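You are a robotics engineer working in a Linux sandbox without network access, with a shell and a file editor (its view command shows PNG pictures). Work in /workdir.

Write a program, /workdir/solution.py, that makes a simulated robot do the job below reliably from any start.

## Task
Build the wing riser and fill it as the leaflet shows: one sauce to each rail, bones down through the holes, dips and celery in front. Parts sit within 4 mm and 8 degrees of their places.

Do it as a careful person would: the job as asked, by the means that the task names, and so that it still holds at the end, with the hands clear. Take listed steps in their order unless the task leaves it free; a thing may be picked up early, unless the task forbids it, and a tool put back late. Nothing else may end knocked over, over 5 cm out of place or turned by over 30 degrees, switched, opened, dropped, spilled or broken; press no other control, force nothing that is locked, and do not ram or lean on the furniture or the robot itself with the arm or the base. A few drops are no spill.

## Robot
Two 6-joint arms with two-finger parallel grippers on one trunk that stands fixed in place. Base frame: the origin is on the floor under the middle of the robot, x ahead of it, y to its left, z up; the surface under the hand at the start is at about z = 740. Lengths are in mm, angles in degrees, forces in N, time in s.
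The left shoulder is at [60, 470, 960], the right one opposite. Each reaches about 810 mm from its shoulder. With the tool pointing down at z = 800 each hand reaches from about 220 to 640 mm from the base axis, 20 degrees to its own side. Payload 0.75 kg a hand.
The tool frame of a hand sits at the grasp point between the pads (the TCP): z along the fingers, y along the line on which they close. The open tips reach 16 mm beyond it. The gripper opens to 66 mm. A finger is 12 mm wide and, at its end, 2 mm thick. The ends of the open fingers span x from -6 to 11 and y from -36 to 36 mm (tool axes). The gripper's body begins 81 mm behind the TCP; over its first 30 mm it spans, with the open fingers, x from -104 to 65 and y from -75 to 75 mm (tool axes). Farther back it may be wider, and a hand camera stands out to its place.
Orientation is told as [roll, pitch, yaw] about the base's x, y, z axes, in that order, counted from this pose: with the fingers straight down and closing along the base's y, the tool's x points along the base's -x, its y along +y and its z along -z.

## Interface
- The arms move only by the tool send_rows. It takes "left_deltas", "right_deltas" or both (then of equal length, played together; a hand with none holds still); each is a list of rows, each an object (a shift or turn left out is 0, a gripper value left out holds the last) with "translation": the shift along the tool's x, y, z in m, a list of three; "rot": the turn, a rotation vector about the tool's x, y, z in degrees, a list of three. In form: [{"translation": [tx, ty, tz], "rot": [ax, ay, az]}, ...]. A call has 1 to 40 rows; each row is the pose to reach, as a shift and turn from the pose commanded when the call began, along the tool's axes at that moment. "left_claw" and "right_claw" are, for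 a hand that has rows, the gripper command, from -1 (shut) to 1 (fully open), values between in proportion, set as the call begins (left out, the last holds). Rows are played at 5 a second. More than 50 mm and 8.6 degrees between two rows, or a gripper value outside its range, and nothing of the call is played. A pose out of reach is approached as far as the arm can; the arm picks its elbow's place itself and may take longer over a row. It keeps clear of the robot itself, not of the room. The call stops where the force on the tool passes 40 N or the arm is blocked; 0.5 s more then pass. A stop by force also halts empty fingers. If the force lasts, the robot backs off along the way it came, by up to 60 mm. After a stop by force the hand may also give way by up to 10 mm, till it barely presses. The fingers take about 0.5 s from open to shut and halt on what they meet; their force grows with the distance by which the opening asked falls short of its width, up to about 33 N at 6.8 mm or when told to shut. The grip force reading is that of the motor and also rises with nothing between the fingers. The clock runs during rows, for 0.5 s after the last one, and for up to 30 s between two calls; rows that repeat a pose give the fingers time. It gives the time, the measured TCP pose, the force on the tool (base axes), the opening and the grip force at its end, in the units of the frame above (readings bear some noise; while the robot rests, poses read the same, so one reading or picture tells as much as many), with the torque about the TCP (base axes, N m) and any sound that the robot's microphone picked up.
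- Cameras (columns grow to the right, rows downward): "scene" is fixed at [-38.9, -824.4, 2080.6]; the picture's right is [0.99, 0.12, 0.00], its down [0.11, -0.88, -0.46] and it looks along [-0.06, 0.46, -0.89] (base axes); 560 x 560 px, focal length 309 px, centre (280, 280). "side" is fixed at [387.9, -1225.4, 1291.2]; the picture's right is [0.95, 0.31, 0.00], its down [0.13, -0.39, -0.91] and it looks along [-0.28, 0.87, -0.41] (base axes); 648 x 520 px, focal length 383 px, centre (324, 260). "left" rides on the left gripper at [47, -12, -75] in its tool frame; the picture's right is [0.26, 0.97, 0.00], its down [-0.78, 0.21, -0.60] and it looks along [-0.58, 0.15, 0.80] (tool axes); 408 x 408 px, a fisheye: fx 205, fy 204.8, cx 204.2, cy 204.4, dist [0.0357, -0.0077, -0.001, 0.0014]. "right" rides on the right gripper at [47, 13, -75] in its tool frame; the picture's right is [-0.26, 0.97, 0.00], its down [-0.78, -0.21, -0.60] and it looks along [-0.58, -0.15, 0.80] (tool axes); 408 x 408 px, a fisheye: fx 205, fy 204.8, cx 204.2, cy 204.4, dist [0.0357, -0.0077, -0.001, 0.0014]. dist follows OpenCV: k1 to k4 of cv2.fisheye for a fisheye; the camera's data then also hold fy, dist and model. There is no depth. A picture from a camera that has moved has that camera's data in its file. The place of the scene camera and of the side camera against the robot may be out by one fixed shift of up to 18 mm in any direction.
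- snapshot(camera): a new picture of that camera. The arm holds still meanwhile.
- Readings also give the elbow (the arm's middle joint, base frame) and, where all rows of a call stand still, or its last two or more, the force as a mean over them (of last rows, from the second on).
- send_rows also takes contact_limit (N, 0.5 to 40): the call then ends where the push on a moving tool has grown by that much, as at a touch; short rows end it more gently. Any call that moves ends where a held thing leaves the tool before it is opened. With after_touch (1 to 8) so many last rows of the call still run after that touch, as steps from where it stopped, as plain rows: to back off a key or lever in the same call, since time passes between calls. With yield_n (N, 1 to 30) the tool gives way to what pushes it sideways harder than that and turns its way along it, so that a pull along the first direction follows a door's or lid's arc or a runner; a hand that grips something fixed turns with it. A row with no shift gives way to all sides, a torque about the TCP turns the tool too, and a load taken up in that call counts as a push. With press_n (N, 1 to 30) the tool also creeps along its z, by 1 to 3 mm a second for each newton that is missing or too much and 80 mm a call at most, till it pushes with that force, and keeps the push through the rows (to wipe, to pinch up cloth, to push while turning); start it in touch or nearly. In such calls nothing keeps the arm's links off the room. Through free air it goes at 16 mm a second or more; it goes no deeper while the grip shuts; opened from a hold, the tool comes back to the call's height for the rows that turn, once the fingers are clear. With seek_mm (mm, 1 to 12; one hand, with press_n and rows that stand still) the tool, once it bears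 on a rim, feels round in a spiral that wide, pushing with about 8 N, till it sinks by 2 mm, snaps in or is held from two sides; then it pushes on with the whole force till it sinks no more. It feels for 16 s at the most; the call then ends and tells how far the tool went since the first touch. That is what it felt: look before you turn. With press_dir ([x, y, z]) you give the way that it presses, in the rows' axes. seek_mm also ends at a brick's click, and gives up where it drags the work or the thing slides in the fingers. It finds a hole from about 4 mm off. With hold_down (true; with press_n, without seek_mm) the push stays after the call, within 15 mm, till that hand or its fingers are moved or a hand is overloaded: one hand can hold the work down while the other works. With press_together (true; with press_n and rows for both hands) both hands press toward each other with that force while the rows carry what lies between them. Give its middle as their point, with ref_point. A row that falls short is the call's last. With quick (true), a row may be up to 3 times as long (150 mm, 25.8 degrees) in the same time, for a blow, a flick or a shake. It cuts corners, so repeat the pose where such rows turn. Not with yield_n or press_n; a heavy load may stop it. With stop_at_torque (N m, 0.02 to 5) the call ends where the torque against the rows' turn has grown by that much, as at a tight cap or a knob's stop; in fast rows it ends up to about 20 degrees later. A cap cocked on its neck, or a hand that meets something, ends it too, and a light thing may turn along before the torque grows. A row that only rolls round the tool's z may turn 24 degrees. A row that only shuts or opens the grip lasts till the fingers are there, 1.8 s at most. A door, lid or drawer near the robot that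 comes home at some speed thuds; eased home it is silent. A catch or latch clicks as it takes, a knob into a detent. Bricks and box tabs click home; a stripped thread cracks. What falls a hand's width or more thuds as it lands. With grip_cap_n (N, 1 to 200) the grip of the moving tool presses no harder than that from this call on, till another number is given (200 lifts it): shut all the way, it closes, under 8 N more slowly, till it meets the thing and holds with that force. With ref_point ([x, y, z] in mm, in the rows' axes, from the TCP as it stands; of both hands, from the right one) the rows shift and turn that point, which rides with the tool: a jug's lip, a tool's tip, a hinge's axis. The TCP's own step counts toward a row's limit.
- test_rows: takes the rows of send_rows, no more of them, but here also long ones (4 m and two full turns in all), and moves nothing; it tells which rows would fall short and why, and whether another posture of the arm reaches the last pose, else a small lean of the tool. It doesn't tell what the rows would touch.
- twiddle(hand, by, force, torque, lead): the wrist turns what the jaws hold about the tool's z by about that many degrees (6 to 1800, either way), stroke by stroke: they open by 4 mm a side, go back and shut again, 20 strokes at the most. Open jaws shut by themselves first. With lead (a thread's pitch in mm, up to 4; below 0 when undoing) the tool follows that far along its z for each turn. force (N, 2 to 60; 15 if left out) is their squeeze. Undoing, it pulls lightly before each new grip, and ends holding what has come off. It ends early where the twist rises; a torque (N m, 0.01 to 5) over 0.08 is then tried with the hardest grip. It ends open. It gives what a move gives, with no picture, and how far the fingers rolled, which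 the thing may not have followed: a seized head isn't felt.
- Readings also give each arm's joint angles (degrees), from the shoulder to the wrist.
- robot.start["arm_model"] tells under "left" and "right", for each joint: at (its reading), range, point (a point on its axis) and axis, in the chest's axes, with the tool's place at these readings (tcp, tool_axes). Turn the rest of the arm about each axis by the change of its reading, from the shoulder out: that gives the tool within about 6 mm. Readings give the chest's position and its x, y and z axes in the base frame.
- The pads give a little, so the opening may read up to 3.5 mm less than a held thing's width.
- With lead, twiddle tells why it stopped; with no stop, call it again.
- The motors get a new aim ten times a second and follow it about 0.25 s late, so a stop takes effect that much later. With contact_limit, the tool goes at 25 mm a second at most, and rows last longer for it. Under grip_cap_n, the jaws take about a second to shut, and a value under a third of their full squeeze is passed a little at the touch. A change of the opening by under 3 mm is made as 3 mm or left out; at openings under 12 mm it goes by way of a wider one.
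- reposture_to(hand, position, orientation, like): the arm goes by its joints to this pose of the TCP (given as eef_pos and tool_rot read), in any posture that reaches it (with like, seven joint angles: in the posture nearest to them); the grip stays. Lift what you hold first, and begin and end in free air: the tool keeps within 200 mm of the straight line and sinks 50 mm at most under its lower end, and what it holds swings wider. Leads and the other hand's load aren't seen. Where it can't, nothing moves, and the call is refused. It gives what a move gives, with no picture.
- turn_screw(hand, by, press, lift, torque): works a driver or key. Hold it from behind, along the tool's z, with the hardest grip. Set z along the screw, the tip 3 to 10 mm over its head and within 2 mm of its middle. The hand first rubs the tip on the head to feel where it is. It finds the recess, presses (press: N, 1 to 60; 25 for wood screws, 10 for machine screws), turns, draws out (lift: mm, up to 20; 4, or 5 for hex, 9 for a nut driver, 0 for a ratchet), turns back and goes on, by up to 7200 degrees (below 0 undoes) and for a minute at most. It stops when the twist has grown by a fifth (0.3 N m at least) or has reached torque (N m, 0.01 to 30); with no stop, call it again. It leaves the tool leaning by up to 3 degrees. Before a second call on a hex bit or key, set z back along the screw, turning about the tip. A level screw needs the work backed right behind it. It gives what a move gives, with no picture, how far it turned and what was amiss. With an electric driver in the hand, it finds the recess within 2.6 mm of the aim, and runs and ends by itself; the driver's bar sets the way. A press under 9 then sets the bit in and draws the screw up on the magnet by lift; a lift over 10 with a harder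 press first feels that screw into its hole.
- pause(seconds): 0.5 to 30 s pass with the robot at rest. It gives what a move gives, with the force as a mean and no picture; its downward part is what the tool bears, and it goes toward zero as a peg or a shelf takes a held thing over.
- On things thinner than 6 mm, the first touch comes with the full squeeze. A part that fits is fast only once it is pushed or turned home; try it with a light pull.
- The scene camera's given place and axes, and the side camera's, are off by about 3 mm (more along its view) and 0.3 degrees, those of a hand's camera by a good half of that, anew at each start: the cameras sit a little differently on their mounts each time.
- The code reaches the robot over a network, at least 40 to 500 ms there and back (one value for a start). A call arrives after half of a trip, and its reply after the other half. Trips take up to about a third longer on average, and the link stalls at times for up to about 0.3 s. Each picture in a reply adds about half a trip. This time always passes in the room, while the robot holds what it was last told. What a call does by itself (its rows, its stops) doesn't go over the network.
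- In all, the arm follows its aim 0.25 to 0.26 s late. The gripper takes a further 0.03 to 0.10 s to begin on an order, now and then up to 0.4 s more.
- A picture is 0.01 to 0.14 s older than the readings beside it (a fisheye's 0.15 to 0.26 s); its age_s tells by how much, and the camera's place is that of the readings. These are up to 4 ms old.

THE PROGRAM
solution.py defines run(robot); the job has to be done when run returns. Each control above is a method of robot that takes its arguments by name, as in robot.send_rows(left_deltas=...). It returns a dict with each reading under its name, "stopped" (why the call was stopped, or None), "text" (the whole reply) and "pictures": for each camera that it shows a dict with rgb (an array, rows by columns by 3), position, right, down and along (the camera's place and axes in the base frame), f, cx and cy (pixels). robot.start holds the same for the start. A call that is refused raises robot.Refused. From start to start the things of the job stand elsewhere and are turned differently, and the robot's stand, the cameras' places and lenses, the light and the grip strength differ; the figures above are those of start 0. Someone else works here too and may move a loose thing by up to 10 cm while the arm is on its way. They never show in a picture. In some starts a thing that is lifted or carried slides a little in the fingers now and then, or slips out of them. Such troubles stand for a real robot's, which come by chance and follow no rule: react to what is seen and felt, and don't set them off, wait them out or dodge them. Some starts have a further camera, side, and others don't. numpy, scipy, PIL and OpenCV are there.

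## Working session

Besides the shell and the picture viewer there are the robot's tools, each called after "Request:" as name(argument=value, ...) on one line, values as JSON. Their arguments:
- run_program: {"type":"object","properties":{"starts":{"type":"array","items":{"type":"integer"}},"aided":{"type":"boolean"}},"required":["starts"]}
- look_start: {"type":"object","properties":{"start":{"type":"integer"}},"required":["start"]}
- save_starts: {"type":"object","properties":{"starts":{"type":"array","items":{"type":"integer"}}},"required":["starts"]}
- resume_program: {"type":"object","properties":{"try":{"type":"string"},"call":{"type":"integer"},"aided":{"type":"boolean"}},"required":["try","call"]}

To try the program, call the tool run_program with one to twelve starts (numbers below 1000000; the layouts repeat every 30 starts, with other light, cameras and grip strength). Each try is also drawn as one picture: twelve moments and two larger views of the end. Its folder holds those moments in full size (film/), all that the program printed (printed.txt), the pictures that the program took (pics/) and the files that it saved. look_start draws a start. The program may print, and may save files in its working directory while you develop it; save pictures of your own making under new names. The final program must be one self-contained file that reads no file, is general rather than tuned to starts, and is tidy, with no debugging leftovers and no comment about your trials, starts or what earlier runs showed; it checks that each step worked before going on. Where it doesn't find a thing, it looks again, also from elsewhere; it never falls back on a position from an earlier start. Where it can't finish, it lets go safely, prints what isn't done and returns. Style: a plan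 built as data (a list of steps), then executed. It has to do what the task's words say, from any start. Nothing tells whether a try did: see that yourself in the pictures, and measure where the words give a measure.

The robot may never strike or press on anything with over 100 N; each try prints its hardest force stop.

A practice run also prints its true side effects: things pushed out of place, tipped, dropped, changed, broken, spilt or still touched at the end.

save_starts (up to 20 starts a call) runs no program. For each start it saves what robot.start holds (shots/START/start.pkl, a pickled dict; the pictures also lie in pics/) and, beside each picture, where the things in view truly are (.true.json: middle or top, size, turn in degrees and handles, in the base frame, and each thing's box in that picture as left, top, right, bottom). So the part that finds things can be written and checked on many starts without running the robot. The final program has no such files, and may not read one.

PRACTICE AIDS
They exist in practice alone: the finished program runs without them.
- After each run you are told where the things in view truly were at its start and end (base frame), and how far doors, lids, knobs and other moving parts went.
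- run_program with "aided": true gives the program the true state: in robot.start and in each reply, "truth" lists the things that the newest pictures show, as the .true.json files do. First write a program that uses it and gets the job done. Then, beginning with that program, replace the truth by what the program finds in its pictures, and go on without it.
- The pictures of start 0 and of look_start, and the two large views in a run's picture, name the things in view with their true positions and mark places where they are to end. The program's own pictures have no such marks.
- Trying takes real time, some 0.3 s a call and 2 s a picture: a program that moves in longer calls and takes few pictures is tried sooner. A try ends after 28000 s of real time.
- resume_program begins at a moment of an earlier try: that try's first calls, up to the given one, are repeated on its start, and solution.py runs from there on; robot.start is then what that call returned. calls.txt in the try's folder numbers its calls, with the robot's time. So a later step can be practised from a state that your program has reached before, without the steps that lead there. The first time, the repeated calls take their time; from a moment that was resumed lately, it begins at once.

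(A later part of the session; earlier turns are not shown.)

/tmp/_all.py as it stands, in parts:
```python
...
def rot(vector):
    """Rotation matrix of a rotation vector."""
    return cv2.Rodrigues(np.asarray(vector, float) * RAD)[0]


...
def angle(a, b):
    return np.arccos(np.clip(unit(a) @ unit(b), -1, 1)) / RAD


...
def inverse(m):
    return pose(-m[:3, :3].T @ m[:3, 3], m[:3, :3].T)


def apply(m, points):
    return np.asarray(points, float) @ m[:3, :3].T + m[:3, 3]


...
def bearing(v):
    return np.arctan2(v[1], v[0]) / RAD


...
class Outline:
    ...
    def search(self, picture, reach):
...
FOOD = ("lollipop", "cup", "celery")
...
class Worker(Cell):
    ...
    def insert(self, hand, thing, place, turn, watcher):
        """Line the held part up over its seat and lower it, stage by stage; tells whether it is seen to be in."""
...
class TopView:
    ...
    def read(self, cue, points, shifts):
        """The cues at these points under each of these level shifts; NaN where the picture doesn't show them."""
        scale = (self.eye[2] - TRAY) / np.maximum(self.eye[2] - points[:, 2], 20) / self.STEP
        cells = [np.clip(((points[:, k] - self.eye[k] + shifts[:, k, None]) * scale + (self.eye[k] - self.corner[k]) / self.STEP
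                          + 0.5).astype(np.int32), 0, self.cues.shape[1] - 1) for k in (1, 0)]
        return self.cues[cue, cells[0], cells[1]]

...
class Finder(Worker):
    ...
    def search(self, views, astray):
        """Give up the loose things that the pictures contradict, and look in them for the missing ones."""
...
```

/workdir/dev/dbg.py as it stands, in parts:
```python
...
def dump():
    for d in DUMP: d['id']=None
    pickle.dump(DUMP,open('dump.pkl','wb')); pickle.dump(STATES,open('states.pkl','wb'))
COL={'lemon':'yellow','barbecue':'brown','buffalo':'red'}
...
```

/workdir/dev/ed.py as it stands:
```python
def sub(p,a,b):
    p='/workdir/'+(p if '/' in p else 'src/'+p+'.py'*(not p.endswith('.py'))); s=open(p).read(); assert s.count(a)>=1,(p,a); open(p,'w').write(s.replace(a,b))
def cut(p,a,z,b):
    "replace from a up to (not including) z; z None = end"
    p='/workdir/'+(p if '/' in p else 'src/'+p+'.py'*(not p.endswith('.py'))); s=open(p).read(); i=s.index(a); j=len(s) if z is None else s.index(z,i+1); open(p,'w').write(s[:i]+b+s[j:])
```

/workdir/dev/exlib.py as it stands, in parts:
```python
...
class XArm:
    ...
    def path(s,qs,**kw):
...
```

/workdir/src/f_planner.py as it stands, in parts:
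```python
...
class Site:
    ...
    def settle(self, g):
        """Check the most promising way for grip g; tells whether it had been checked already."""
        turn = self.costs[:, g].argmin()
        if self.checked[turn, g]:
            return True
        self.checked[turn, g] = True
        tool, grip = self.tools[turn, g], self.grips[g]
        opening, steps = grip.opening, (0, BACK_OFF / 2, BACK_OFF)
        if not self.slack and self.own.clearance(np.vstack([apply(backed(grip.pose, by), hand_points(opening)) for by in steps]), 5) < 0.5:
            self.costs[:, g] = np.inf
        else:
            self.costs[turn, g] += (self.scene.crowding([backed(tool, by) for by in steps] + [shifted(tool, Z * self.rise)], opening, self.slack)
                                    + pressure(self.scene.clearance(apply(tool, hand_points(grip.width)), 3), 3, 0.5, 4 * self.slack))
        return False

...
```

Request:
run_program(starts=[132,137,149,133,124,121,131,141,135,142,126,129], aided=true)

```text
start 132: the program ran to its end; ended at 1641 s after 1157 calls; force stops 0; side effects: none; picture: runs/025_start132/film.png
truly, at the start (base frame, mm): wing riser board middle [558.0, 57.0, 752.0], turned -92.0 degrees; drip pan middle [465.0, 328.0, 752.0], turned -93.0 degrees; stepped side middle [477.0, 486.0, 802.0], turned -93.0 degrees; stepped side middle [475.0, 442.0, 802.0], turned -93.0 degrees; wing rail middle [572.0, 370.0, 757.0], turned -93.0 degrees; buffalo chicken lollipop middle [545.0, -217.0, 760.0], turned -89.0 degrees; buffalo chicken lollipop middle [646.0, -274.0, 760.0], turned -89.0 degrees; buffalo chicken lollipop middle [443.0, -159.0, 760.0], turned -89.0 degrees; wing rail middle [628.0, 367.0, 757.0], turned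 -93.0 degrees; barbecue chicken lollipop middle [643.0, -154.0, 760.0], turned -89.0 degrees; barbecue chicken lollipop middle [445.0, -219.0, 760.0], turned -89.0 degrees; barbecue chicken lollipop middle [546.0, -276.0, 760.0], turned -89.0 degrees; wing rail middle [684.0, 364.0, 757.0], turned -93.0 degrees; lemon chicken lollipop middle [446.0, -279.0, 760.0], turned -89.0 degrees; lemon chicken lollipop middle [543.0, -157.0, 760.0], turned -89.0 degrees; lemon chicken lollipop middle [645.0, -214.0, 760.0], turned -89.0 degrees
truly, at the end (base frame, mm): wing riser board middle [559.0, 58.0, 752.0], turned -92.0 degrees; drip pan middle [598.0, 59.0, 770.0], turned 88.0 degrees; stepped side middle [595.0, -42.0, 806.0], turned -92.0 degrees; stepped side middle [602.0, 154.0, 806.0], turned -92.0 degrees; wing rail middle [554.0, 57.0, 815.0], turned 88.0 degrees; buffalo chicken lollipop middle [554.0, 58.0, 817.0], turned -5.0 degrees; buffalo chicken lollipop middle [555.0, 115.0, 817.0], turned 140.0 degrees; buffalo chicken lollipop middle [552.0, -1.0, 817.0], turned -87.0 degrees; wing rail middle [646.0, 54.0, 855.0], turned -92.0 degrees; barbecue chicken lollipop middle [600.0, 113.0, 837.0], turned 10.0 degrees; barbecue chicken lollipop middle [598.0, -1.0, 837.0], turned -72.0 degrees; barbecue chicken lollipop middle [600.0, 57.0, 837.0], turned -19.0 degrees; wing rail middle [600.0, 57.0, 835.0], turned -92.0 degrees; lemon chicken lollipop middle [644.0, -4.0, 857.0], turned -73.0 degrees; lemon chicken lollipop middle [646.0, 54.0, 857.0], turned 132.0 degrees; lemon chicken lollipop middle [648.0, 112.0, 857.0], turned 166.0 degrees
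The wing riser is built and filled.
c1157 p416 t1641 cpu199 []

start 137: the program ran to its end; ended at 1622 s after 1112 calls; force stops 0; side effects: none; picture: runs/025_start137/film.png
truly, at the start (base frame, mm): wing riser board middle [554.0, 56.0, 752.0], turned -88.0 degrees; drip pan middle [465.0, 318.0, 752.0], turned -90.0 degrees; stepped side middle [469.0, 477.0, 802.0], turned -90.0 degrees; stepped side middle [469.0, 433.0, 802.0], turned -90.0 degrees; wing rail middle [570.0, 365.0, 757.0], turned -90.0 degrees; buffalo chicken lollipop middle [542.0, -195.0, 760.0], turned -90.0 degrees; buffalo chicken lollipop middle [642.0, -254.0, 760.0], turned -90.0 degrees; buffalo chicken lollipop middle [441.0, -136.0, 760.0], turned -90.0 degrees; wing rail middle [626.0, 365.0, 757.0], turned -90.0 degrees; barbecue chicken lollipop middle [641.0, -134.0, 760.0], turned -90.0 degrees; barbecue chicken lollipop middle [441.0, -195.0, 760.0], turned -90.0 degrees; barbecue chicken lollipop middle [542.0, -255.0, 760.0], turned -90.0 degrees; wing rail middle [682.0, 365.0, 757.0], turned -90.0 degrees; lemon chicken lollipop middle [442.0, -255.0, 760.0], turned -90.0 degrees; lemon chicken lollipop middle [541.0, -135.0, 760.0], turned -90.0 degrees; lemon chicken lollipop middle [641.0, -194.0, 760.0], turned -90.0 degrees
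truly, at the end (base frame, mm): wing riser board middle [554.0, 56.0, 752.0], turned -88.0 degrees; drip pan middle [597.0, 57.0, 770.0], turned 93.0 degrees; stepped side middle [590.0, 155.0, 806.0], turned -88.0 degrees; stepped side middle [598.0, -40.0, 806.0], turned -88.0 degrees; wing rail middle [548.0, 56.0, 815.0], turned -88.0 degrees; buffalo chicken lollipop middle [548.0, 56.0, 817.0], turned -74.0 degrees; buffalo chicken lollipop middle [546.0, 116.0, 817.0], turned 1.0 degrees; buffalo chicken lollipop middle [551.0, -2.0, 817.0], turned -95.0 degrees; wing rail middle [640.0, 60.0, 855.0], turned -88.0 degrees; barbecue chicken lollipop middle [591.0, 115.0, 837.0], turned 127.0 degrees; barbecue chicken lollipop middle [594.0, -1.0, 837.0], turned -75.0 degrees; barbecue chicken lollipop middle [592.0, 58.0, 837.0], turned -67.0 degrees; wing rail middle [594.0, 57.0, 835.0], turned -88.0 degrees; lemon chicken lollipop middle [641.0, 3.0, 857.0], turned -30.0 degrees; lemon chicken lollipop middle [640.0, 60.0, 857.0], turned 157.0 degrees; lemon chicken lollipop middle [638.0, 118.0, 857.0], turned 123.0 degrees
The wing riser is built and filled.
c1112 p405 t1622 cpu164 []

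start 149: the program ran to its end; ended at 1675 s after 1255 calls; force stops 0; side effects: none; picture: runs/025_start149/film.png
truly, at the start (base frame, mm): wing riser board middle [546.0, 54.0, 752.0], turned -88.0 degrees; drip pan middle [465.0, 318.0, 752.0], turned -90.0 degrees; stepped side middle [469.0, 477.0, 802.0], turned -90.0 degrees; stepped side middle [469.0, 433.0, 802.0], turned -90.0 degrees; wing rail middle [570.0, 365.0, 757.0], turned -90.0 degrees; buffalo chicken lollipop middle [548.0, -208.0, 760.0], turned -88.0 degrees; buffalo chicken lollipop middle [650.0, -265.0, 760.0], turned -88.0 degrees; buffalo chicken lollipop middle [447.0, -151.0, 760.0], turned -88.0 degrees; wing rail middle [626.0, 365.0, 757.0], turned -90.0 degrees; barbecue chicken lollipop middle [646.0, -145.0, 760.0], turned -88.0 degrees; barbecue chicken lollipop middle [448.0, -211.0, 760.0], turned -88.0 degrees; barbecue chicken lollipop middle [550.0, -268.0, 760.0], turned -88.0 degrees; wing rail middle [682.0, 365.0, 757.0], turned -90.0 degrees; lemon chicken lollipop middle [450.0, -271.0, 760.0], turned -88.0 degrees; lemon chicken lollipop middle [546.0, -148.0, 760.0], turned -88.0 degrees; lemon chicken lollipop middle [648.0, -205.0, 760.0], turned -88.0 degrees
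truly, at the end (base frame, mm): wing riser board middle [551.0, 53.0, 752.0], turned -89.0 degrees; drip pan middle [593.0, 52.0, 768.0], turned 91.0 degrees; stepped side middle [589.0, 152.0, 806.0], turned -89.0 degrees; stepped side middle [593.0, -44.0, 806.0], turned -89.0 degrees; wing rail middle [546.0, 52.0, 815.0], turned -89.0 degrees; buffalo chicken lollipop middle [547.0, 53.0, 817.0], turned -75.0 degrees; buffalo chicken lollipop middle [545.0, 110.0, 817.0], turned 175.0 degrees; buffalo chicken lollipop middle [547.0, -6.0, 817.0], turned -87.0 degrees; wing rail middle [638.0, 55.0, 855.0], turned -89.0 degrees; barbecue chicken lollipop middle [591.0, 112.0, 837.0], turned -2.0 degrees; barbecue chicken lollipop middle [594.0, -4.0, 837.0], turned -74.0 degrees; barbecue chicken lollipop middle [592.0, 53.0, 837.0], turned -90.0 degrees; wing rail middle [592.0, 54.0, 835.0], turned -89.0 degrees; lemon chicken lollipop middle [640.0, -2.0, 857.0], turned -81.0 degrees; lemon chicken lollipop middle [638.0, 55.0, 857.0], turned 161.0 degrees; lemon chicken lollipop middle [637.0, 113.0, 857.0], turned 125.0 degrees
The wing riser is built and filled.
c1255 p447 t1675 cpu206 ['0:the left arm was stopped: stopped in row 7 (left hand): the held thing', '0:no hand can bring the pan to its place', '0:no hand can bring the pan to its place', '0:no hand can bring the pan to its place', '0:the right arm was stopped: stopped in row 8 (right hand): the held thi']

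start 133: the program ran to its end; ended at 1844 s after 1253 calls; force stops 0; side effects: none; picture: runs/025_start133/film.png
truly, at the start (base frame, mm): wing riser board middle [518.0, -22.0, 752.0], turned -88.0 degrees; drip pan middle [465.0, 268.0, 752.0], turned -90.0 degrees; stepped side middle [469.0, 427.0, 802.0], turned -90.0 degrees; stepped side middle [469.0, 383.0, 802.0], turned -90.0 degrees; wing rail middle [570.0, 315.0, 757.0], turned -90.0 degrees; buffalo chicken lollipop middle [540.0, -275.0, 760.0], turned -88.0 degrees; buffalo chicken lollipop middle [642.0, -332.0, 760.0], turned -88.0 degrees; buffalo chicken lollipop middle [438.0, -218.0, 760.0], turned -88.0 degrees; wing rail middle [626.0, 315.0, 757.0], turned -90.0 degrees; barbecue chicken lollipop middle [638.0, -212.0, 760.0], turned -88.0 degrees; barbecue chicken lollipop middle [440.0, -278.0, 760.0], turned -88.0 degrees; barbecue chicken lollipop middle [542.0, -335.0, 760.0], turned -88.0 degrees; wing rail middle [682.0, 315.0, 757.0], turned -90.0 degrees; lemon chicken lollipop middle [442.0, -337.0, 760.0], turned -88.0 degrees; lemon chicken lollipop middle [538.0, -215.0, 760.0], turned -88.0 degrees; lemon chicken lollipop middle [640.0, -272.0, 760.0], turned -88.0 degrees
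truly, at the end (base frame, mm): wing riser board middle [518.0, -19.0, 752.0], turned -88.0 degrees; drip pan middle [558.0, -19.0, 768.0], turned 92.0 degrees; stepped side middle [561.0, -116.0, 806.0], turned -88.0 degrees; stepped side middle [556.0, 80.0, 806.0], turned -88.0 degrees; wing rail middle [513.0, -19.0, 815.0], turned -88.0 degrees; buffalo chicken lollipop middle [513.0, -19.0, 817.0], turned -86.0 degrees; buffalo chicken lollipop middle [510.0, 39.0, 817.0], turned -8.0 degrees; buffalo chicken lollipop middle [515.0, -77.0, 817.0], turned -90.0 degrees; wing rail middle [604.0, -17.0, 855.0], turned -89.0 degrees; barbecue chicken lollipop middle [557.0, 40.0, 837.0], turned 134.0 degrees; barbecue chicken lollipop middle [561.0, -76.0, 837.0], turned -85.0 degrees; barbecue chicken lollipop middle [559.0, -19.0, 837.0], turned -88.0 degrees; wing rail middle [559.0, -19.0, 835.0], turned -88.0 degrees; lemon chicken lollipop middle [606.0, -75.0, 857.0], turned -91.0 degrees; lemon chicken lollipop middle [604.0, -18.0, 857.0], turned -90.0 degrees; lemon chicken lollipop middle [603.0, 40.0, 857.0], turned 162.0 degrees
Stopped: the right camera doesn't find the board.
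The wing riser is built and filled.
c1253 p468 t1844 cpu196 ["15:the pale cup can't be lined up", '20:the board is not where it was', "20:the right camera doesn't find the board", '20:the board is not where it was', "20:the right camera doesn't find the board", '20:the board is not where it was', "20:the right camera doesn't find the board", '20:the board is not where it was']

start 124: the program ran to its end; ended at 2159 s after 1532 calls; force stops 0; side effects: none; picture: runs/025_start124/film.png
truly, at the start (base frame, mm): wing riser board middle [502.0, 3.0, 752.0], turned -179.0 degrees; drip pan middle [415.0, 268.0, 752.0], turned -90.0 degrees; stepped side middle [419.0, 427.0, 802.0], turned -90.0 degrees; stepped side middle [419.0, 383.0, 802.0], turned -90.0 degrees; wing rail middle [520.0, 315.0, 757.0], turned -90.0 degrees; buffalo chicken lollipop middle [506.0, -249.0, 760.0], turned -90.0 degrees; buffalo chicken lollipop middle [606.0, -308.0, 760.0], turned -90.0 degrees; buffalo chicken lollipop middle [405.0, -190.0, 760.0], turned -90.0 degrees; wing rail middle [576.0, 315.0, 757.0], turned -90.0 degrees; barbecue chicken lollipop middle [605.0, -188.0, 760.0], turned -90.0 degrees; barbecue chicken lollipop middle [406.0, -249.0, 760.0], turned -90.0 degrees; barbecue chicken lollipop middle [506.0, -309.0, 760.0], turned -90.0 degrees; wing rail middle [632.0, 315.0, 757.0], turned -90.0 degrees; lemon chicken lollipop middle [406.0, -309.0, 760.0], turned -90.0 degrees; lemon chicken lollipop middle [505.0, -189.0, 760.0], turned -90.0 degrees; lemon chicken lollipop middle [606.0, -248.0, 760.0], turned -90.0 degrees
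truly, at the end (base frame, mm): wing riser board middle [499.0, 2.0, 752.0], turned -179.0 degrees; drip pan middle [500.0, -39.0, 768.0], turned -179.0 degrees; stepped side middle [597.0, -38.0, 806.0], turned -179.0 degrees; stepped side middle [401.0, -40.0, 806.0], turned -179.0 degrees; wing rail middle [498.0, 6.0, 815.0], turned 1.0 degrees; buffalo chicken lollipop middle [498.0, 6.0, 817.0], turned 104.0 degrees; buffalo chicken lollipop middle [555.0, 7.0, 817.0], turned -45.0 degrees; buffalo chicken lollipop middle [440.0, 5.0, 817.0], turned -101.0 degrees; wing rail middle [499.0, -40.0, 835.0], turned -179.0 degrees; barbecue chicken lollipop middle [556.0, -40.0, 837.0], turned 112.0 degrees; barbecue chicken lollipop middle [440.0, -40.0, 837.0], turned 87.0 degrees; barbecue chicken lollipop middle [499.0, -40.0, 837.0], turned 105.0 degrees; wing rail middle [499.0, -84.0, 855.0], turned -179.0 degrees; lemon chicken lollipop middle [442.0, -85.0, 857.0], turned -130.0 degrees; lemon chicken lollipop middle [501.0, -86.0, 857.0], turned -20.0 degrees; lemon chicken lollipop middle [558.0, -83.0, 857.0], turned -9.0 degrees
The wing riser is built and filled.
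c1532 p555 t2159 cpu295 ['0:the pan has swung in the fingers', '2:the side is not where it was', "2:the side doesn't go into its place", '4:the rail is not where it was', '5:the rail is not where it was', '5:the rail is not where it was', '18:the celery is not where it was']

start 121: the program ran to its end; ended at 1408 s after 1120 calls; force stops 0; side effects: none; picture: runs/025_start121/film.png
truly, at the start (base frame, mm): wing riser board middle [508.0, -35.0, 752.0], turned -89.0 degrees; drip pan middle [419.0, 222.0, 752.0], turned -90.0 degrees; stepped side middle [425.0, 381.0, 802.0], turned -90.0 degrees; stepped side middle [424.0, 337.0, 802.0], turned -90.0 degrees; wing rail middle [525.0, 268.0, 757.0], turned -90.0 degrees; buffalo chicken lollipop middle [508.0, -312.0, 760.0], turned -95.0 degrees; buffalo chicken lollipop middle [602.0, -380.0, 760.0], turned -95.0 degrees; buffalo chicken lollipop middle [414.0, -243.0, 760.0], turned -95.0 degrees; wing rail middle [581.0, 268.0, 757.0], turned -90.0 degrees; barbecue chicken lollipop middle [613.0, -261.0, 760.0], turned -95.0 degrees; barbecue chicken lollipop middle [408.0, -303.0, 760.0], turned -95.0 degrees; barbecue chicken lollipop middle [503.0, -371.0, 760.0], turned -95.0 degrees; wing rail middle [637.0, 267.0, 757.0], turned -90.0 degrees; lemon chicken lollipop middle [403.0, -362.0, 760.0], turned -95.0 degrees; lemon chicken lollipop middle [513.0, -252.0, 760.0], turned -95.0 degrees; lemon chicken lollipop middle [608.0, -320.0, 760.0], turned -95.0 degrees
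truly, at the end (base frame, mm): wing riser board middle [509.0, -37.0, 752.0], turned -89.0 degrees; drip pan middle [550.0, -37.0, 768.0], turned 91.0 degrees; stepped side middle [548.0, 62.0, 806.0], turned -89.0 degrees; stepped side middle [551.0, -134.0, 806.0], turned -89.0 degrees; wing rail middle [504.0, -36.0, 815.0], turned -89.0 degrees; buffalo chicken lollipop middle [504.0, -36.0, 817.0], turned -85.0 degrees; buffalo chicken lollipop middle [503.0, 22.0, 817.0], turned -36.0 degrees; buffalo chicken lollipop middle [505.0, -94.0, 817.0], turned -90.0 degrees; wing rail middle [550.0, -36.0, 835.0], turned -89.0 degrees; barbecue chicken lollipop middle [549.0, 22.0, 837.0], turned -18.0 degrees; barbecue chicken lollipop middle [551.0, -94.0, 837.0], turned -89.0 degrees; barbecue chicken lollipop middle [551.0, -35.0, 837.0], turned -89.0 degrees; wing rail middle [594.0, -35.0, 855.0], turned -89.0 degrees; lemon chicken lollipop middle [596.0, -93.0, 857.0], turned -91.0 degrees; lemon chicken lollipop middle [594.0, -36.0, 857.0], turned -91.0 degrees; lemon chicken lollipop middle [593.0, 24.0, 857.0], turned -61.0 degrees
The wing riser is built and filled.
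c1120 p430 t1408 cpu170 []

start 131: the program ran to its end; ended at 1496 s after 1130 calls; force stops 0; side effects: none; picture: runs/025_start131/film.png
truly, at the start (base frame, mm): wing riser board middle [448.0, 109.0, 752.0], turned -92.0 degrees; drip pan middle [365.0, 368.0, 752.0], turned -90.0 degrees; stepped side middle [369.0, 527.0, 802.0], turned -90.0 degrees; stepped side middle [369.0, 483.0, 802.0], turned -90.0 degrees; wing rail middle [470.0, 415.0, 757.0], turned -90.0 degrees; buffalo chicken lollipop middle [455.0, -159.0, 760.0], turned -89.0 degrees; buffalo chicken lollipop middle [556.0, -216.0, 760.0], turned -89.0 degrees; buffalo chicken lollipop middle [353.0, -101.0, 760.0], turned -89.0 degrees; wing rail middle [526.0, 415.0, 757.0], turned -90.0 degrees; barbecue chicken lollipop middle [553.0, -96.0, 760.0], turned -89.0 degrees; barbecue chicken lollipop middle [355.0, -161.0, 760.0], turned -89.0 degrees; barbecue chicken lollipop middle [456.0, -218.0, 760.0], turned -89.0 degrees; wing rail middle [582.0, 415.0, 757.0], turned -90.0 degrees; lemon chicken lollipop middle [356.0, -221.0, 760.0], turned -89.0 degrees; lemon chicken lollipop middle [453.0, -98.0, 760.0], turned -89.0 degrees; lemon chicken lollipop middle [555.0, -156.0, 760.0], turned -89.0 degrees
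truly, at the end (base frame, mm): wing riser board middle [448.0, 109.0, 752.0], turned -92.0 degrees; drip pan middle [489.0, 106.0, 768.0], turned 88.0 degrees; stepped side middle [491.0, 205.0, 806.0], turned -92.0 degrees; stepped side middle [486.0, 9.0, 806.0], turned -92.0 degrees; wing rail middle [443.0, 108.0, 815.0], turned 88.0 degrees; buffalo chicken lollipop middle [444.0, 108.0, 817.0], turned -78.0 degrees; buffalo chicken lollipop middle [445.0, 167.0, 817.0], turned -5.0 degrees; buffalo chicken lollipop middle [442.0, 51.0, 817.0], turned -105.0 degrees; wing rail middle [489.0, 108.0, 835.0], turned -92.0 degrees; barbecue chicken lollipop middle [491.0, 166.0, 837.0], turned -13.0 degrees; barbecue chicken lollipop middle [487.0, 52.0, 837.0], turned -83.0 degrees; barbecue chicken lollipop middle [490.0, 108.0, 837.0], turned -70.0 degrees; wing rail middle [535.0, 105.0, 855.0], turned -92.0 degrees; lemon chicken lollipop middle [534.0, 47.0, 857.0], turned -73.0 degrees; lemon chicken lollipop middle [535.0, 106.0, 857.0], turned 78.0 degrees; lemon chicken lollipop middle [537.0, 163.0, 857.0], turned -93.0 degrees
The wing riser is built and filled.
c1130 p411 t1496 cpu199 ['12:the right arm was stopped: stopped in row 4 (right hand): the held thi']

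start 141: the program ran to its end; ended at 1473 s after 1111 calls; force stops 0; side effects: none; picture: runs/025_start141/film.png
truly, at the start (base frame, mm): wing riser board middle [452.0, 58.0, 752.0], turned -89.0 degrees; drip pan middle [365.0, 318.0, 752.0], turned -90.0 degrees; stepped side middle [369.0, 477.0, 802.0], turned -90.0 degrees; stepped side middle [369.0, 433.0, 802.0], turned -90.0 degrees; wing rail middle [470.0, 365.0, 757.0], turned -90.0 degrees; buffalo chicken lollipop middle [460.0, -199.0, 760.0], turned -88.0 degrees; buffalo chicken lollipop middle [563.0, -255.0, 760.0], turned -88.0 degrees; buffalo chicken lollipop middle [358.0, -143.0, 760.0], turned -88.0 degrees; wing rail middle [526.0, 365.0, 757.0], turned -90.0 degrees; barbecue chicken lollipop middle [557.0, -135.0, 760.0], turned -88.0 degrees; barbecue chicken lollipop middle [360.0, -203.0, 760.0], turned -88.0 degrees; barbecue chicken lollipop middle [463.0, -258.0, 760.0], turned -88.0 degrees; wing rail middle [582.0, 365.0, 757.0], turned -90.0 degrees; lemon chicken lollipop middle [363.0, -263.0, 760.0], turned -88.0 degrees; lemon chicken lollipop middle [457.0, -139.0, 760.0], turned -88.0 degrees; lemon chicken lollipop middle [560.0, -194.0, 760.0], turned -88.0 degrees
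truly, at the end (base frame, mm): wing riser board middle [451.0, 58.0, 752.0], turned -89.0 degrees; drip pan middle [492.0, 58.0, 768.0], turned 91.0 degrees; stepped side middle [493.0, -39.0, 806.0], turned -89.0 degrees; stepped side middle [489.0, 157.0, 806.0], turned -89.0 degrees; wing rail middle [446.0, 59.0, 815.0], turned -89.0 degrees; buffalo chicken lollipop middle [446.0, 59.0, 817.0], turned -86.0 degrees; buffalo chicken lollipop middle [445.0, 117.0, 817.0], turned -14.0 degrees; buffalo chicken lollipop middle [447.0, 1.0, 817.0], turned -88.0 degrees; wing rail middle [492.0, 59.0, 835.0], turned 91.0 degrees; barbecue chicken lollipop middle [493.0, 117.0, 837.0], turned -13.0 degrees; barbecue chicken lollipop middle [493.0, 1.0, 837.0], turned -85.0 degrees; barbecue chicken lollipop middle [492.0, 59.0, 837.0], turned -79.0 degrees; wing rail middle [536.0, 61.0, 855.0], turned -89.0 degrees; lemon chicken lollipop middle [538.0, 3.0, 857.0], turned -89.0 degrees; lemon chicken lollipop middle [537.0, 61.0, 857.0], turned -91.0 degrees; lemon chicken lollipop middle [535.0, 119.0, 857.0], turned -86.0 degrees
The wing riser is built and filled.
c1111 p403 t1473 cpu187 []

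start 135: the program ran to its end; ended at 1000 s after 764 calls; force stops 0; side effects: none; picture: runs/025_start135/film.png
truly, at the start (base frame, mm): wing riser board middle [522.0, 117.0, 752.0], turned -89.0 degrees; drip pan middle [472.0, 367.0, 752.0], turned -89.0 degrees; stepped side middle [474.0, 526.0, 802.0], turned -89.0 degrees; stepped side middle [475.0, 482.0, 802.0], turned -89.0 degrees; wing rail middle [576.0, 415.0, 757.0], turned -89.0 degrees; buffalo chicken lollipop middle [557.0, -141.0, 760.0], turned -89.0 degrees; buffalo chicken lollipop middle [658.0, -199.0, 760.0], turned -89.0 degrees; buffalo chicken lollipop middle [456.0, -83.0, 760.0], turned -89.0 degrees; wing rail middle [632.0, 416.0, 757.0], turned -89.0 degrees; barbecue chicken lollipop middle [656.0, -79.0, 760.0], turned -89.0 degrees; barbecue chicken lollipop middle [457.0, -143.0, 760.0], turned -89.0 degrees; barbecue chicken lollipop middle [558.0, -201.0, 760.0], turned -89.0 degrees; wing rail middle [688.0, 417.0, 757.0], turned -89.0 degrees; lemon chicken lollipop middle [458.0, -203.0, 760.0], turned -89.0 degrees; lemon chicken lollipop middle [556.0, -81.0, 760.0], turned -89.0 degrees; lemon chicken lollipop middle [657.0, -139.0, 760.0], turned -89.0 degrees
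truly, at the end (base frame, mm): wing riser board middle [521.0, 117.0, 752.0], turned -89.0 degrees; drip pan middle [561.0, 117.0, 768.0], turned 91.0 degrees; stepped side middle [563.0, 20.0, 806.0], turned -89.0 degrees; stepped side middle [559.0, 216.0, 806.0], turned -89.0 degrees; wing rail middle [515.0, 116.0, 815.0], turned -89.0 degrees; buffalo chicken lollipop middle [557.0, -141.0, 760.0], turned -89.0 degrees; buffalo chicken lollipop middle [658.0, -199.0, 760.0], turned -89.0 degrees; buffalo chicken lollipop middle [456.0, -83.0, 760.0], turned -89.0 degrees; wing rail middle [561.0, 117.0, 835.0], turned -89.0 degrees; barbecue chicken lollipop middle [656.0, -79.0, 760.0], turned -89.0 degrees; barbecue chicken lollipop middle [562.0, 59.0, 837.0], turned -66.0 degrees; barbecue chicken lollipop middle [561.0, 117.0, 837.0], turned 138.0 degrees; wing rail middle [608.0, 119.0, 855.0], turned -89.0 degrees; lemon chicken lollipop middle [609.0, 62.0, 857.0], turned -28.0 degrees; lemon chicken lollipop middle [608.0, 120.0, 857.0], turned 121.0 degrees; lemon chicken lollipop middle [607.0, 177.0, 857.0], turned 99.0 degrees
Stopped: no hand can bring the brown lollipop to its place.
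Not done: brown lollipop, red lollipop, red lollipop, red lollipop, pale cup, red cup, green cup, celery, celery.
c764 p274 t1000 cpu128 ['8:no hand can bring the yellow lollipop to its place', '8:no hand can bring the yellow lollipop to its place', '11:no hand can bring the brown lollipop to its place', '11:no hand can bring the brown lollipop to its place', '11:no hand can bring the brown lollipop to its place', '11:no hand can bring the brown lollipop to its place', '11:no hand can bring the brown lollipop to its place', '11:no hand can bring the brown lollipop to its place']

start 142: the program ran to its end; ended at 1677 s after 1171 calls; force stops 0; side effects: none; picture: runs/025_start142/film.png
truly, at the start (base frame, mm): wing riser board middle [506.0, -52.0, 752.0], turned -93.0 degrees; drip pan middle [415.0, 218.0, 752.0], turned -90.0 degrees; stepped side middle [419.0, 377.0, 802.0], turned -90.0 degrees; stepped side middle [419.0, 333.0, 802.0], turned -90.0 degrees; wing rail middle [520.0, 265.0, 757.0], turned -90.0 degrees; buffalo chicken lollipop middle [508.0, -305.0, 760.0], turned -90.0 degrees; buffalo chicken lollipop middle [608.0, -365.0, 760.0], turned -90.0 degrees; buffalo chicken lollipop middle [408.0, -245.0, 760.0], turned -90.0 degrees; wing rail middle [576.0, 265.0, 757.0], turned -90.0 degrees; barbecue chicken lollipop middle [608.0, -245.0, 760.0], turned -90.0 degrees; barbecue chicken lollipop middle [408.0, -305.0, 760.0], turned -90.0 degrees; barbecue chicken lollipop middle [508.0, -365.0, 760.0], turned -90.0 degrees; wing rail middle [632.0, 265.0, 757.0], turned -90.0 degrees; lemon chicken lollipop middle [408.0, -365.0, 760.0], turned -90.0 degrees; lemon chicken lollipop middle [508.0, -245.0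, 760.0], turned -90.0 degrees; lemon chicken lollipop middle [608.0, -305.0, 760.0], turned -90.0 degrees
truly, at the end (base frame, mm): wing riser board middle [505.0, -51.0, 752.0], turned -93.0 degrees; drip pan middle [546.0, -53.0, 768.0], turned 87.0 degrees; stepped side middle [551.0, 45.0, 806.0], turned -93.0 degrees; stepped side middle [540.0, -151.0, 806.0], turned -93.0 degrees; wing rail middle [499.0, -51.0, 815.0], turned -93.0 degrees; buffalo chicken lollipop middle [499.0, -51.0, 817.0], turned -91.0 degrees; buffalo chicken lollipop middle [501.0, 5.0, 817.0], turned 175.0 degrees; buffalo chicken lollipop middle [496.0, -109.0, 817.0], turned -92.0 degrees; wing rail middle [546.0, -53.0, 835.0], turned -93.0 degrees; barbecue chicken lollipop middle [550.0, 5.0, 837.0], turned 138.0 degrees; barbecue chicken lollipop middle [543.0, -111.0, 837.0], turned -93.0 degrees; barbecue chicken lollipop middle [546.0, -53.0, 837.0], turned -92.0 degrees; wing rail middle [592.0, -56.0, 855.0], turned -93.0 degrees; lemon chicken lollipop middle [588.0, -114.0, 857.0], turned -95.0 degrees; lemon chicken lollipop middle [592.0, -56.0, 857.0], turned -91.0 degrees; lemon chicken lollipop middle [595.0, 2.0, 857.0], turned -23.0 degrees
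The wing riser is built and filled.
c1171 p446 t1677 cpu174 []

start 126: the program ran to its end; ended at 1528 s after 1227 calls; force stops 0; side effects: none; picture: runs/025_start126/film.png
truly, at the start (base frame, mm): wing riser board middle [486.0, 22.0, 752.0], turned -90.0 degrees; drip pan middle [415.0, 268.0, 752.0], turned -90.0 degrees; stepped side middle [419.0, 427.0, 802.0], turned -90.0 degrees; stepped side middle [419.0, 383.0, 802.0], turned -90.0 degrees; wing rail middle [520.0, 315.0, 757.0], turned -90.0 degrees; buffalo chicken lollipop middle [494.0, -265.0, 760.0], turned -92.0 degrees; buffalo chicken lollipop middle [593.0, -328.0, 760.0], turned -92.0 degrees; buffalo chicken lollipop middle [396.0, -202.0, 760.0], turned -92.0 degrees; wing rail middle [576.0, 315.0, 757.0], turned -90.0 degrees; barbecue chicken lollipop middle [596.0, -208.0, 760.0], turned -92.0 degrees; barbecue chicken lollipop middle [394.0, -262.0, 760.0], turned -92.0 degrees; barbecue chicken lollipop middle [493.0, -325.0, 760.0], turned -92.0 degrees; wing rail middle [632.0, 315.0, 757.0], turned -90.0 degrees; lemon chicken lollipop middle [393.0, -322.0, 760.0], turned -92.0 degrees; lemon chicken lollipop middle [496.0, -205.0, 760.0], turned -92.0 degrees; lemon chicken lollipop middle [594.0, -267.0, 760.0], turned -92.0 degrees
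truly, at the end (base frame, mm): wing riser board middle [480.0, 22.0, 752.0], turned -89.0 degrees; drip pan middle [522.0, 21.0, 770.0], turned 91.0 degrees; stepped side middle [522.0, -75.0, 806.0], turned -90.0 degrees; stepped side middle [520.0, 121.0, 806.0], turned -89.0 degrees; wing rail middle [475.0, 22.0, 815.0], turned -89.0 degrees; buffalo chicken lollipop middle [475.0, 21.0, 817.0], turned -87.0 degrees; buffalo chicken lollipop middle [475.0, 80.0, 817.0], turned -73.0 degrees; buffalo chicken lollipop middle [476.0, -36.0, 817.0], turned -104.0 degrees; wing rail middle [521.0, 22.0, 835.0], turned -89.0 degrees; barbecue chicken lollipop middle [520.0, 80.0, 837.0], turned -6.0 degrees; barbecue chicken lollipop middle [522.0, -36.0, 837.0], turned -86.0 degrees; barbecue chicken lollipop middle [521.0, 22.0, 837.0], turned -86.0 degrees; wing rail middle [567.0, 23.0, 855.0], turned -89.0 degrees; lemon chicken lollipop middle [568.0, -34.0, 857.0], turned -90.0 degrees; lemon chicken lollipop middle [567.0, 22.0, 857.0], turned 121.0 degrees; lemon chicken lollipop middle [568.0, 83.0, 857.0], turned -65.0 degrees
The wing riser is built and filled.
c1227 p448 t1528 cpu171 ['13:the right arm was stopped: stopped in row 5 (right hand): the held thi', '15:no hand can bring the pale cup to its place']

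start 129: the program ran to its end; ended at 1777 s after 1158 calls; force stops 0; side effects: none; picture: runs/025_start129/film.png
truly, at the start (base frame, mm): wing riser board middle [484.0, 15.0, 752.0], turned -88.0 degrees; drip pan middle [421.0, 271.0, 752.0], turned -90.0 degrees; stepped side middle [426.0, 430.0, 802.0], turned -90.0 degrees; stepped side middle [426.0, 386.0, 802.0], turned -90.0 degrees; wing rail middle [526.0, 317.0, 757.0], turned -90.0 degrees; buffalo chicken lollipop middle [507.0, -255.0, 760.0], turned -88.0 degrees; buffalo chicken lollipop middle [609.0, -311.0, 760.0], turned -88.0 degrees; buffalo chicken lollipop middle [404.0, -199.0, 760.0], turned -88.0 degrees; wing rail middle [582.0, 317.0, 757.0], turned -90.0 degrees; barbecue chicken lollipop middle [604.0, -191.0, 760.0], turned -88.0 degrees; barbecue chicken lollipop middle [407.0, -259.0, 760.0], turned -88.0 degrees; barbecue chicken lollipop middle [509.0, -314.0, 760.0], turned -88.0 degrees; wing rail middle [638.0, 316.0, 757.0], turned -90.0 degrees; lemon chicken lollipop middle [409.0, -319.0, 760.0], turned -88.0 degrees; lemon chicken lollipop middle [504.0, -195.0, 760.0], turned -88.0 degrees; lemon chicken lollipop middle [607.0, -250.0, 760.0], turned -88.0 degrees
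truly, at the end (base frame, mm): wing riser board middle [483.0, 15.0, 752.0], turned -88.0 degrees; drip pan middle [525.0, 15.0, 770.0], turned 92.0 degrees; stepped side middle [527.0, -81.0, 806.0], turned -88.0 degrees; stepped side middle [520.0, 115.0, 806.0], turned -88.0 degrees; wing rail middle [478.0, 15.0, 815.0], turned -88.0 degrees; buffalo chicken lollipop middle [477.0, 14.0, 817.0], turned -90.0 degrees; buffalo chicken lollipop middle [476.0, 71.0, 817.0], turned 168.0 degrees; buffalo chicken lollipop middle [480.0, -43.0, 817.0], turned -93.0 degrees; wing rail middle [524.0, 16.0, 835.0], turned -88.0 degrees; barbecue chicken lollipop middle [522.0, 74.0, 837.0], turned 143.0 degrees; barbecue chicken lollipop middle [526.0, -41.0, 837.0], turned -86.0 degrees; barbecue chicken lollipop middle [524.0, 16.0, 837.0], turned -86.0 degrees; wing rail middle [569.0, 19.0, 855.0], turned -88.0 degrees; lemon chicken lollipop middle [571.0, -39.0, 857.0], turned -75.0 degrees; lemon chicken lollipop middle [569.0, 19.0, 857.0], turned -88.0 degrees; lemon chicken lollipop middle [567.0, 77.0, 857.0], turned -73.0 degrees
The wing riser is built and filled.
c1158 p446 t1777 cpu179 ["18:the celery doesn't sit in its place"]
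```

```bash
cd /workdir; cat > /tmp/pan.py <<'E'
import sys; sys.path.insert(0,'/workdir/dev')
from load import *
import re
def T(d,name):
    t=d['truth']; t=t['things'] if isinstance(t,dict) else t
    return next((x for x in t if name in x['name']),None)
for f in sorted(glob.glob(f'/workdir/runs/{sys.argv[1]}*/dump.pkl')):
    D=pickle.load(open(f,'rb')); L=open(f.replace('dump.pkl','log.txt')).read().split('\n'); k=None; print(f.split('/')[-2])
    rows=[]
    for l in L:
        m=re.search(r'STEP (\d+) (\w+)',l)
        if m: k=m.group(2)
        if k!='pan': continue
        if ' put ' in l: rows.append('   '+l.strip())
        m=re.search(r' p(\d+) t\d+ (over|DOWN|FELT|free)( w)? off \[(.*?)\] rot \[(.*?)\].*F\[(.*?)\]',l)
        if m:
            p=int(m.group(1)); d=D[p-1]
            pan=T(d,'pan') or T(D[p-2],'pan'); b=T(d,'board') or T(D[p-2],'board')
            E={kk:d['camera']@M for kk,c,M in d['things']}
            est=apply(inverse(E['board'])@E['pan'],[0,0,8])-[40,0,8]
            yaw=bearing(E['board'][:3,0]); tr=rot(Z*-yaw)@(np.array(pan['centre'])-b['centre'])-[40,0,16]
            rows.append('   %s est %s true %s err %s tilt %s/%.1f F %s'%(m.group(2),est.round(1),tr.round(1),(est-tr).round(1),pan['tilt'],angle(E['pan'][:3,2],Z),m.group(6)))
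    print('\n'.join([r for r in rows if 'put' in r][-1:]+rows[-3:]))
E
python3 /tmp/pan.py 025
```

```text
025_start121
   #3 c81 p22 t96 put l cost 1.2 tilt 0
   DOWN est [ 2.3 -3.3  4.6] true [ 1.9 -4.3  4. ] err [0.4 1.  0.6] tilt 2/1.0 F -4.  3.  1.
   FELT est [ 1.4 -0.9  1.3] true [ 1.  -1.3  1. ] err [0.4 0.3 0.3] tilt 1/0.4 F -4.  3. -0.
   free est [ 1.6 -1.   0.3] true [ 1.  -1.3  0. ] err [0.6 0.3 0.3] tilt 0/0.8 F  4. -5. -2.
025_start124
   #6 c100 p26 t138 put l cost 0.1 tilt 0
   over est [ 0.1  0.3 11.4] true [ 1.  -0.3 10. ] err [-0.9  0.7  1.4] tilt 1/0.1 F -3.  2. -0.
   DOWN est [0.4 1.5 0.9] true [ 1.   1.7 -0. ] err [-0.6 -0.1  0.9] tilt 0/0.7 F -6.  6.  4.
   free est [0.6 1.3 1.2] true [1.  1.7 0. ] err [-0.4 -0.4  1.2] tilt 0/0.7 F  3. -3. -2.
025_start126
   #6 c132 p37 t156 put l cost 0.4 tilt 0
   over est [ 0.9 -0.1 14.4] true [ 1. -1. 15.] err [-0.1  1.  -0.6] tilt 2/0.3 F -2.  2. -1.
   DOWN est [ 1.8 -0.3  1.9] true [ 2.  -1.1  2. ] err [-0.2  0.7 -0.1] tilt 2/0.4 F -5.  3.  4.
   free est [1.7 0.5 0.2] true [ 2.  -1.1  2. ] err [-0.3  1.5 -1.8] tilt 2/0.5 F  3. -2. -2.
025_start129
   #3 c81 p22 t121 put l cost 0.4 tilt 0
   over est [0.2 0.3 9.1] true [ 0.  -0.5  9. ] err [0.1 0.8 0.1] tilt 0/0.7 F -5.  4. -0.
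   DOWN est [ 2.1 -0.8  1.4] true [ 2.  -1.5  2. ] err [ 0.2  0.7 -0.6] tilt 2/0.8 F -4.  5.  2.
   free est [ 1.9 -1.   2. ] true [ 2.  -1.5  2. ] err [-0.1  0.5 -0. ] tilt 2/0.7 F  3. -4. -2.
025_start131
   #3 c81 p22 t100 put l cost 0.0 tilt 0
   over est [ 0.3  0.1 12.5] true [ 0.  -0.7 12. ] err [0.3 0.9 0.5] tilt 0/0.5 F -3.  2. -0.
   DOWN est [ 1.7 -0.7  1.6] true [ 1.1 -1.7  0. ] err [0.6 1.  1.6] tilt 0/0.2 F -5.  4.  6.
   free est [ 1.4 -0.8  0.6] true [ 1.1 -1.7  0. ] err [0.3 0.9 0.6] tilt 0/0.7 F  3. -2. -2.
025_start132
   #3 c83 p22 t108 put l cost 0.0 tilt 0
   over est [-0.5 -0.1 10.2] true [-0.1  3.  13. ] err [-0.4 -3.  -2.8] tilt 2/0.4 F  2. -1. -0.
   DOWN est [-0.3  0.6  0.2] true [-0.1  3.   2. ] err [-0.2 -2.4 -1.8] tilt 1/1.2 F -1.  1.  1.
   free est [-0.3  2.7  1.9] true [-0.   1.9  2. ] err [-0.3  0.7 -0.1] tilt 1/1.0 F  5. -3. -2.
025_start133
   #3 c82 p22 t114 put l cost 0.1 tilt 0
   over est [ 0.7 -0.3 10.9] true [ 1.  -0.6 10. ] err [-0.3  0.3  0.9] tilt 1/0.3 F -0.  0. -0.
   DOWN est [ 0.2 -1.3  1. ] true [-0.  -1.6  1. ] err [0.3 0.3 0. ] tilt 1/0.5 F -5.  6.  4.
   free est [ 0.  -1.1  0.8] true [ 1.  -1.6  0. ] err [-1.   0.5  0.8] tilt 0/0.7 F  4. -4. -2.
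025_start135
   #3 c81 p22 t105 put l cost 0.1 tilt 0
   over est [ 0.5  0.1 10.4] true [ 1.  -0.1  9. ] err [-0.5  0.2  1.4] tilt 0/0.4 F  1.  0. -0.
   DOWN est [-0.6 -0.1  0.6] true [-0.  -1.1  0. ] err [-0.6  1.   0.6] tilt 0/0.1 F -2.  2.  6.
   free est [-0.5 -0.5  0.9] true [-0.  -1.1  0. ] err [-0.5  0.6  0.9] tilt 0/0.1 F  3. -2. -2.
025_start137
   #3 c81 p22 t111 put l cost 0.1 tilt 0
   over est [0.5 0.9 9.6] true [ 1.  -0.4  9. ] err [-0.5  1.3  0.6] tilt 1/0.2 F -6.  4.  0.
   DOWN est [2.6 0.2 1.6] true [ 2.  -0.5  2. ] err [ 0.6  0.7 -0.4] tilt 2/0.8 F -6.  3.  2.
   free est [2.4 0.1 1.9] true [3.  0.5 2. ] err [-0.7 -0.4 -0.1] tilt 2/0.9 F  4. -3. -2.
025_start141
   #4 c98 p27 t118 put l cost 0.3 tilt 0
   over est [-0.3 -0.2  9.1] true [-1.  -0.4  8. ] err [0.7 0.2 1.1] tilt 1/0.3 F -3.  3.  0.
   DOWN est [ 0.6 -1.2  1.4] true [-0.  -1.5  1. ] err [0.7 0.4 0.4] tilt 1/0.2 F -5.  7.  6.
   free est [ 0.5 -1.1  0.7] true [-0.  -1.5  0. ] err [0.5 0.5 0.7] tilt 0/0.7 F  2. -2. -3.
025_start142
   #3 c82 p22 t115 put l cost 0.1 tilt 0
   over est [ 0.6 -0.1 10.2] true [ 0.9  2.3 10. ] err [-0.3 -2.4  0.2] tilt 2/0.3 F  1. -1. -0.
   DOWN est [ 1.3 -1.2  2.2] true [1.  0.2 1. ] err [ 0.3 -1.4  1.2] tilt 1/0.4 F  1. -1.  2.
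   free est [1.2 2.7 0.1] true [1.  0.1 0. ] err [0.2 2.6 0.1] tilt 0/1.2 F  5. -5. -1.
025_start149
   #20 c213 p54 t267 put l cost 0.2 tilt 0
   DOWN est [ 1.4 -1.6  3.6] true [ 1.  -1.2  3. ] err [ 0.4 -0.4  0.6] tilt 1/1.1 F -5.  2.  3.
   FELT est [ 1.6 -1.   0.7] true [ 1.  -0.8  0. ] err [ 0.6 -0.1  0.7] tilt 0/0.1 F  4. -3.  4.
   free est [ 1.4 -0.9  0.9] true [ 1.  -0.8  0. ] err [ 0.4 -0.1  0.9] tilt 0/0.1 F  6. -3. -3.
```

```bash
cd /workdir; cat > /tmp/e4.py <<'E'
import sys; sys.path.insert(0,'/workdir/dev')
from ed import *
sub('i_worker','''        else:
            return True
        if thing.kind not in FOOD''','''        else:
            # A pan that is caught on a rib looks much like one that is home, so it always feels its way in.
            if thing.kind != "pan" or not place.carriers:
                return True
        if thing.kind not in FOOD''')
E
python3 /tmp/e4.py; tail -32 runs/025_start133/log.txt | cut -c1-170; grep -n "STEP 8" -A16 runs/025_start135/log.txt | cut -c1-150| head -24;  grep -n "STEP 11" -A6 runs/025_start135/log.txt | cut -c1-150| head -8
```

```text
    c978 p384 t1406 DOWN w off [0.5 0.7 0.1] rot [-0.4 -0.1  0.5] w45.5 F[ 1. -0.  3.]
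    c985 p386 t1417 free off [-0.1  1.   0.3] rot [ 0.6 -0.9 -0.4] w60.4 F[ 4.  4. -1.]
#43 c985 p386 t1417 cpu146 STEP 17 cup green
  c985 p386 t1417 pick r cost 0.0 lean 7 at [ 0.3  0.4 28. ] w48.8
    c999 p389 t1438 took w46.5 f8.8 local [ 0.  -0.3 -0.  -0.9  0.   1.8]
  #44 c1002 p390 t1440 put r cost 0.0 tilt 0
    c1013 p394 t1460 over w off [-1.1 -0.4 10.8] rot [0.1 0.  0.2] w46.5 F[-1. -1.  1.]
    c1016 p396 t1464 hold seen 1 of 2
    c1016 p396 t1464 over w off [ 0.1 -0.5 10.3] rot [0.2 0.1 0.1] w46.5 F[ 0. -0.  1.]
    c1019 p398 t1467 DOWN w off [ 0.7  1.  -0.6] rot [ 0.4 -0.3  0.2] w46.5 F[-1. -2.  4.]
    c1027 p400 t1479 free off [ 0.5  1.1 -0. ] rot [ 0.  -0.3 -0.5] w60.4 F[ 3.  2. -2.]
#45 c1027 p400 t1479 cpu151 STEP 18 celery None
  c1027 p400 t1479 pick r cost 2.9 lean 32 at [15.4 -0.  17.2] w18.0
    c1039 p403 t1500 took w17.2 f6.5 local [ 0.   0.1 -0.   0.4  0.  -0.5]
  #46 c1042 p404 t1502 put r cost 1.7 tilt 12
    c1053 p408 t1526 over w off [ 0.2 -1.5 12.2] rot [ 0.4  0.9 -0.1] w17.2 F[-3. -6.  2.]
    c1056 p410 t1530 over w off [ 0.1 -1.1  8.2] rot [ 0.5  0.4 -0.1] w17.2 F[-2. -7.  1.]
    c1063 p412 t1540 free off [ 1.5  2.2 -5.8] rot [12.   1.  -0.4] w28.4 F[ 1.  2. -2.]
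#47 c1063 p412 t1540 cpu158 STEP 19 celery None
  c1063 p412 t1540 pick r cost 1.9 lean 0 at [18. -0. 19.] w18.0
    c1077 p415 t1561 took w17.5 f4.2 local [ 0.   0.3 -0.   0.9 -0.   2. ]
  #48 c1080 p416 t1563 put r cost 0.0 tilt 0
    c1091 p420 t1586 over w off [0.3 1.8 9.7] rot [ 0.1 -0.3  0.2] w17.5 F[-1.  0.  1.]
    c1094 p422 t1590 over w off [-0.8 -0.3  8.4] rot [-0.2  0.5  0.2] w17.5 F[1. 0. 1.]
    c1102 p424 t1604 free off [-0.1  0.1  1. ] rot [ 0.  -3.2  0.7] w27.4 F[ 2.  1. -2.]
  #49 c1105 p425 t1608 TROUBLE the board is not where it was
  #50 c1142 p435 t1668 TROUBLE the right camera doesn't find the board
  #51 c1145 p436 t1673 TROUBLE the board is not where it was
  #52 c1179 p446 t1730 TROUBLE the right camera doesn't find the board
  #53 c1182 p447 t1734 TROUBLE the board is not where it was
  #54 c1216 p457 t1787 TROUBLE the right camera doesn't find the board
  #55 c1219 p458 t1792 TROUBLE the board is not where it was
90:#19 c450 p170 t586 cpu64 STEP 8 lollipop yellow
91-  #20 c450 p170 t586 TROUBLE no hand can bring the yellow lollipop to its place
92-  #21 c464 p174 t602 searched 0s [('yellow lollipop', [-0.0, 85.0, 0.0, 684.0, -135.0, 763.0])] missing []
93:#22 c466 p174 t607 cpu67 STEP 8 lollipop yellow
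94-  #23 c466 p174 t607 TROUBLE no hand can bring the yellow lollipop to its place
95-  #24 c478 p178 t620 searched 0s [('yellow lollipop', [-0.0, 84.0, 1.0, 683.0, -135.0, 764.0])] missing []
96:#25 c480 p178 t625 cpu69 STEP 8 lollipop yellow
97-  c480 p178 t625 pick r cost 4.9 lean 37 at [-5.1 -0.9 -3. ] w34.6
98-    c491 p181 t642 took w32.3 f4.3 local [-0.  -0.4  0.  -2.   0.  -0.3]
99-  #26 c494 p182 t644 over cost 3.5 at [-0.  -3.   5.2]
100-    c509 p186 t671 took w33.2 f4.6 local [ 0.  -0.2  0.  -1.7  0.  -1.2]
101-    c509 p186 t671 let go at w32.5
102-  #27 c516 p188 t679 put l cost 0.0 tilt 0
103-    c527 p192 t698 over w off [-0.  -0.8 51.7] rot [ 0.  0. -0.] w33.2 F[ 2. -1.  1.]
104-    c530 p194 t700 DOWN w off [ 0.4  0.6 39.6] rot [-0.6  0.2 -0.1] w33.2 F[ 2. -1.  1.]
105-    c533 p196 t703 DOWN w off [ 0.7  0.6 27.9] rot [-0.4  0.3 -0.1] w33.2 F[ 2. -0.  2.]
106-    c536 p198 t705 DOWN w off [ 0.2  0.4 14.3] rot [0.3 0.3 0. ] w33.2 F[ 2. -2.  2.]
107-    c539 p200 t707 DOWN w off [ 0.3  0.1 -0.5] rot [-0.2 -0.2 -0.1] w33.2 F[-5.  1.  2.]
108-    c546 p202 t716 free off [ 0.4 -0.1 -0.4] rot [-0.1 -0.4  0.1] w46.4 F[ 6. -2. -0.]
109-#28 c546 p202 t716 cpu78 STEP 9 lollipop brown
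110-  c546 p202 t716 pick r cost 0.1 lean 13 at [-5.7  0.   1.9] w34.6
111-    c561 p205 t734 took w33.1 f5.2 local [0.  0.5 0.  1.2 0.  3.2]
112-  #29 c564 p206 t736 put r cost 0.0 tilt 0
133:#33 c664 p246 t881 cpu106 STEP 11 lollipop brown
134-  #34 c664 p246 t881 TROUBLE no hand can bring the brown lollipop to its place
135-    c669 p247 t888 caught up rail
136-  #35 c678 p250 t897 searched 0s [('brown lollipop', [-0.0, 85.0, 0.0, 683.0, -76.0, 761.0])] missing []
137:#36 c680 p250 t901 cpu109 STEP 11 lollipop brown
138-  #37 c680 p250 t901 TROUBLE no hand can bring the brown lollipop to its place
139-  #38 c692 p254 t913 searched 0s [('brown lollipop', [-0.0, 85.0, 0.0, 683.0, -76.0, 761.0])] missing []
140:#39 c694 p254 t918 cpu112 STEP 11 lollipop brown
```

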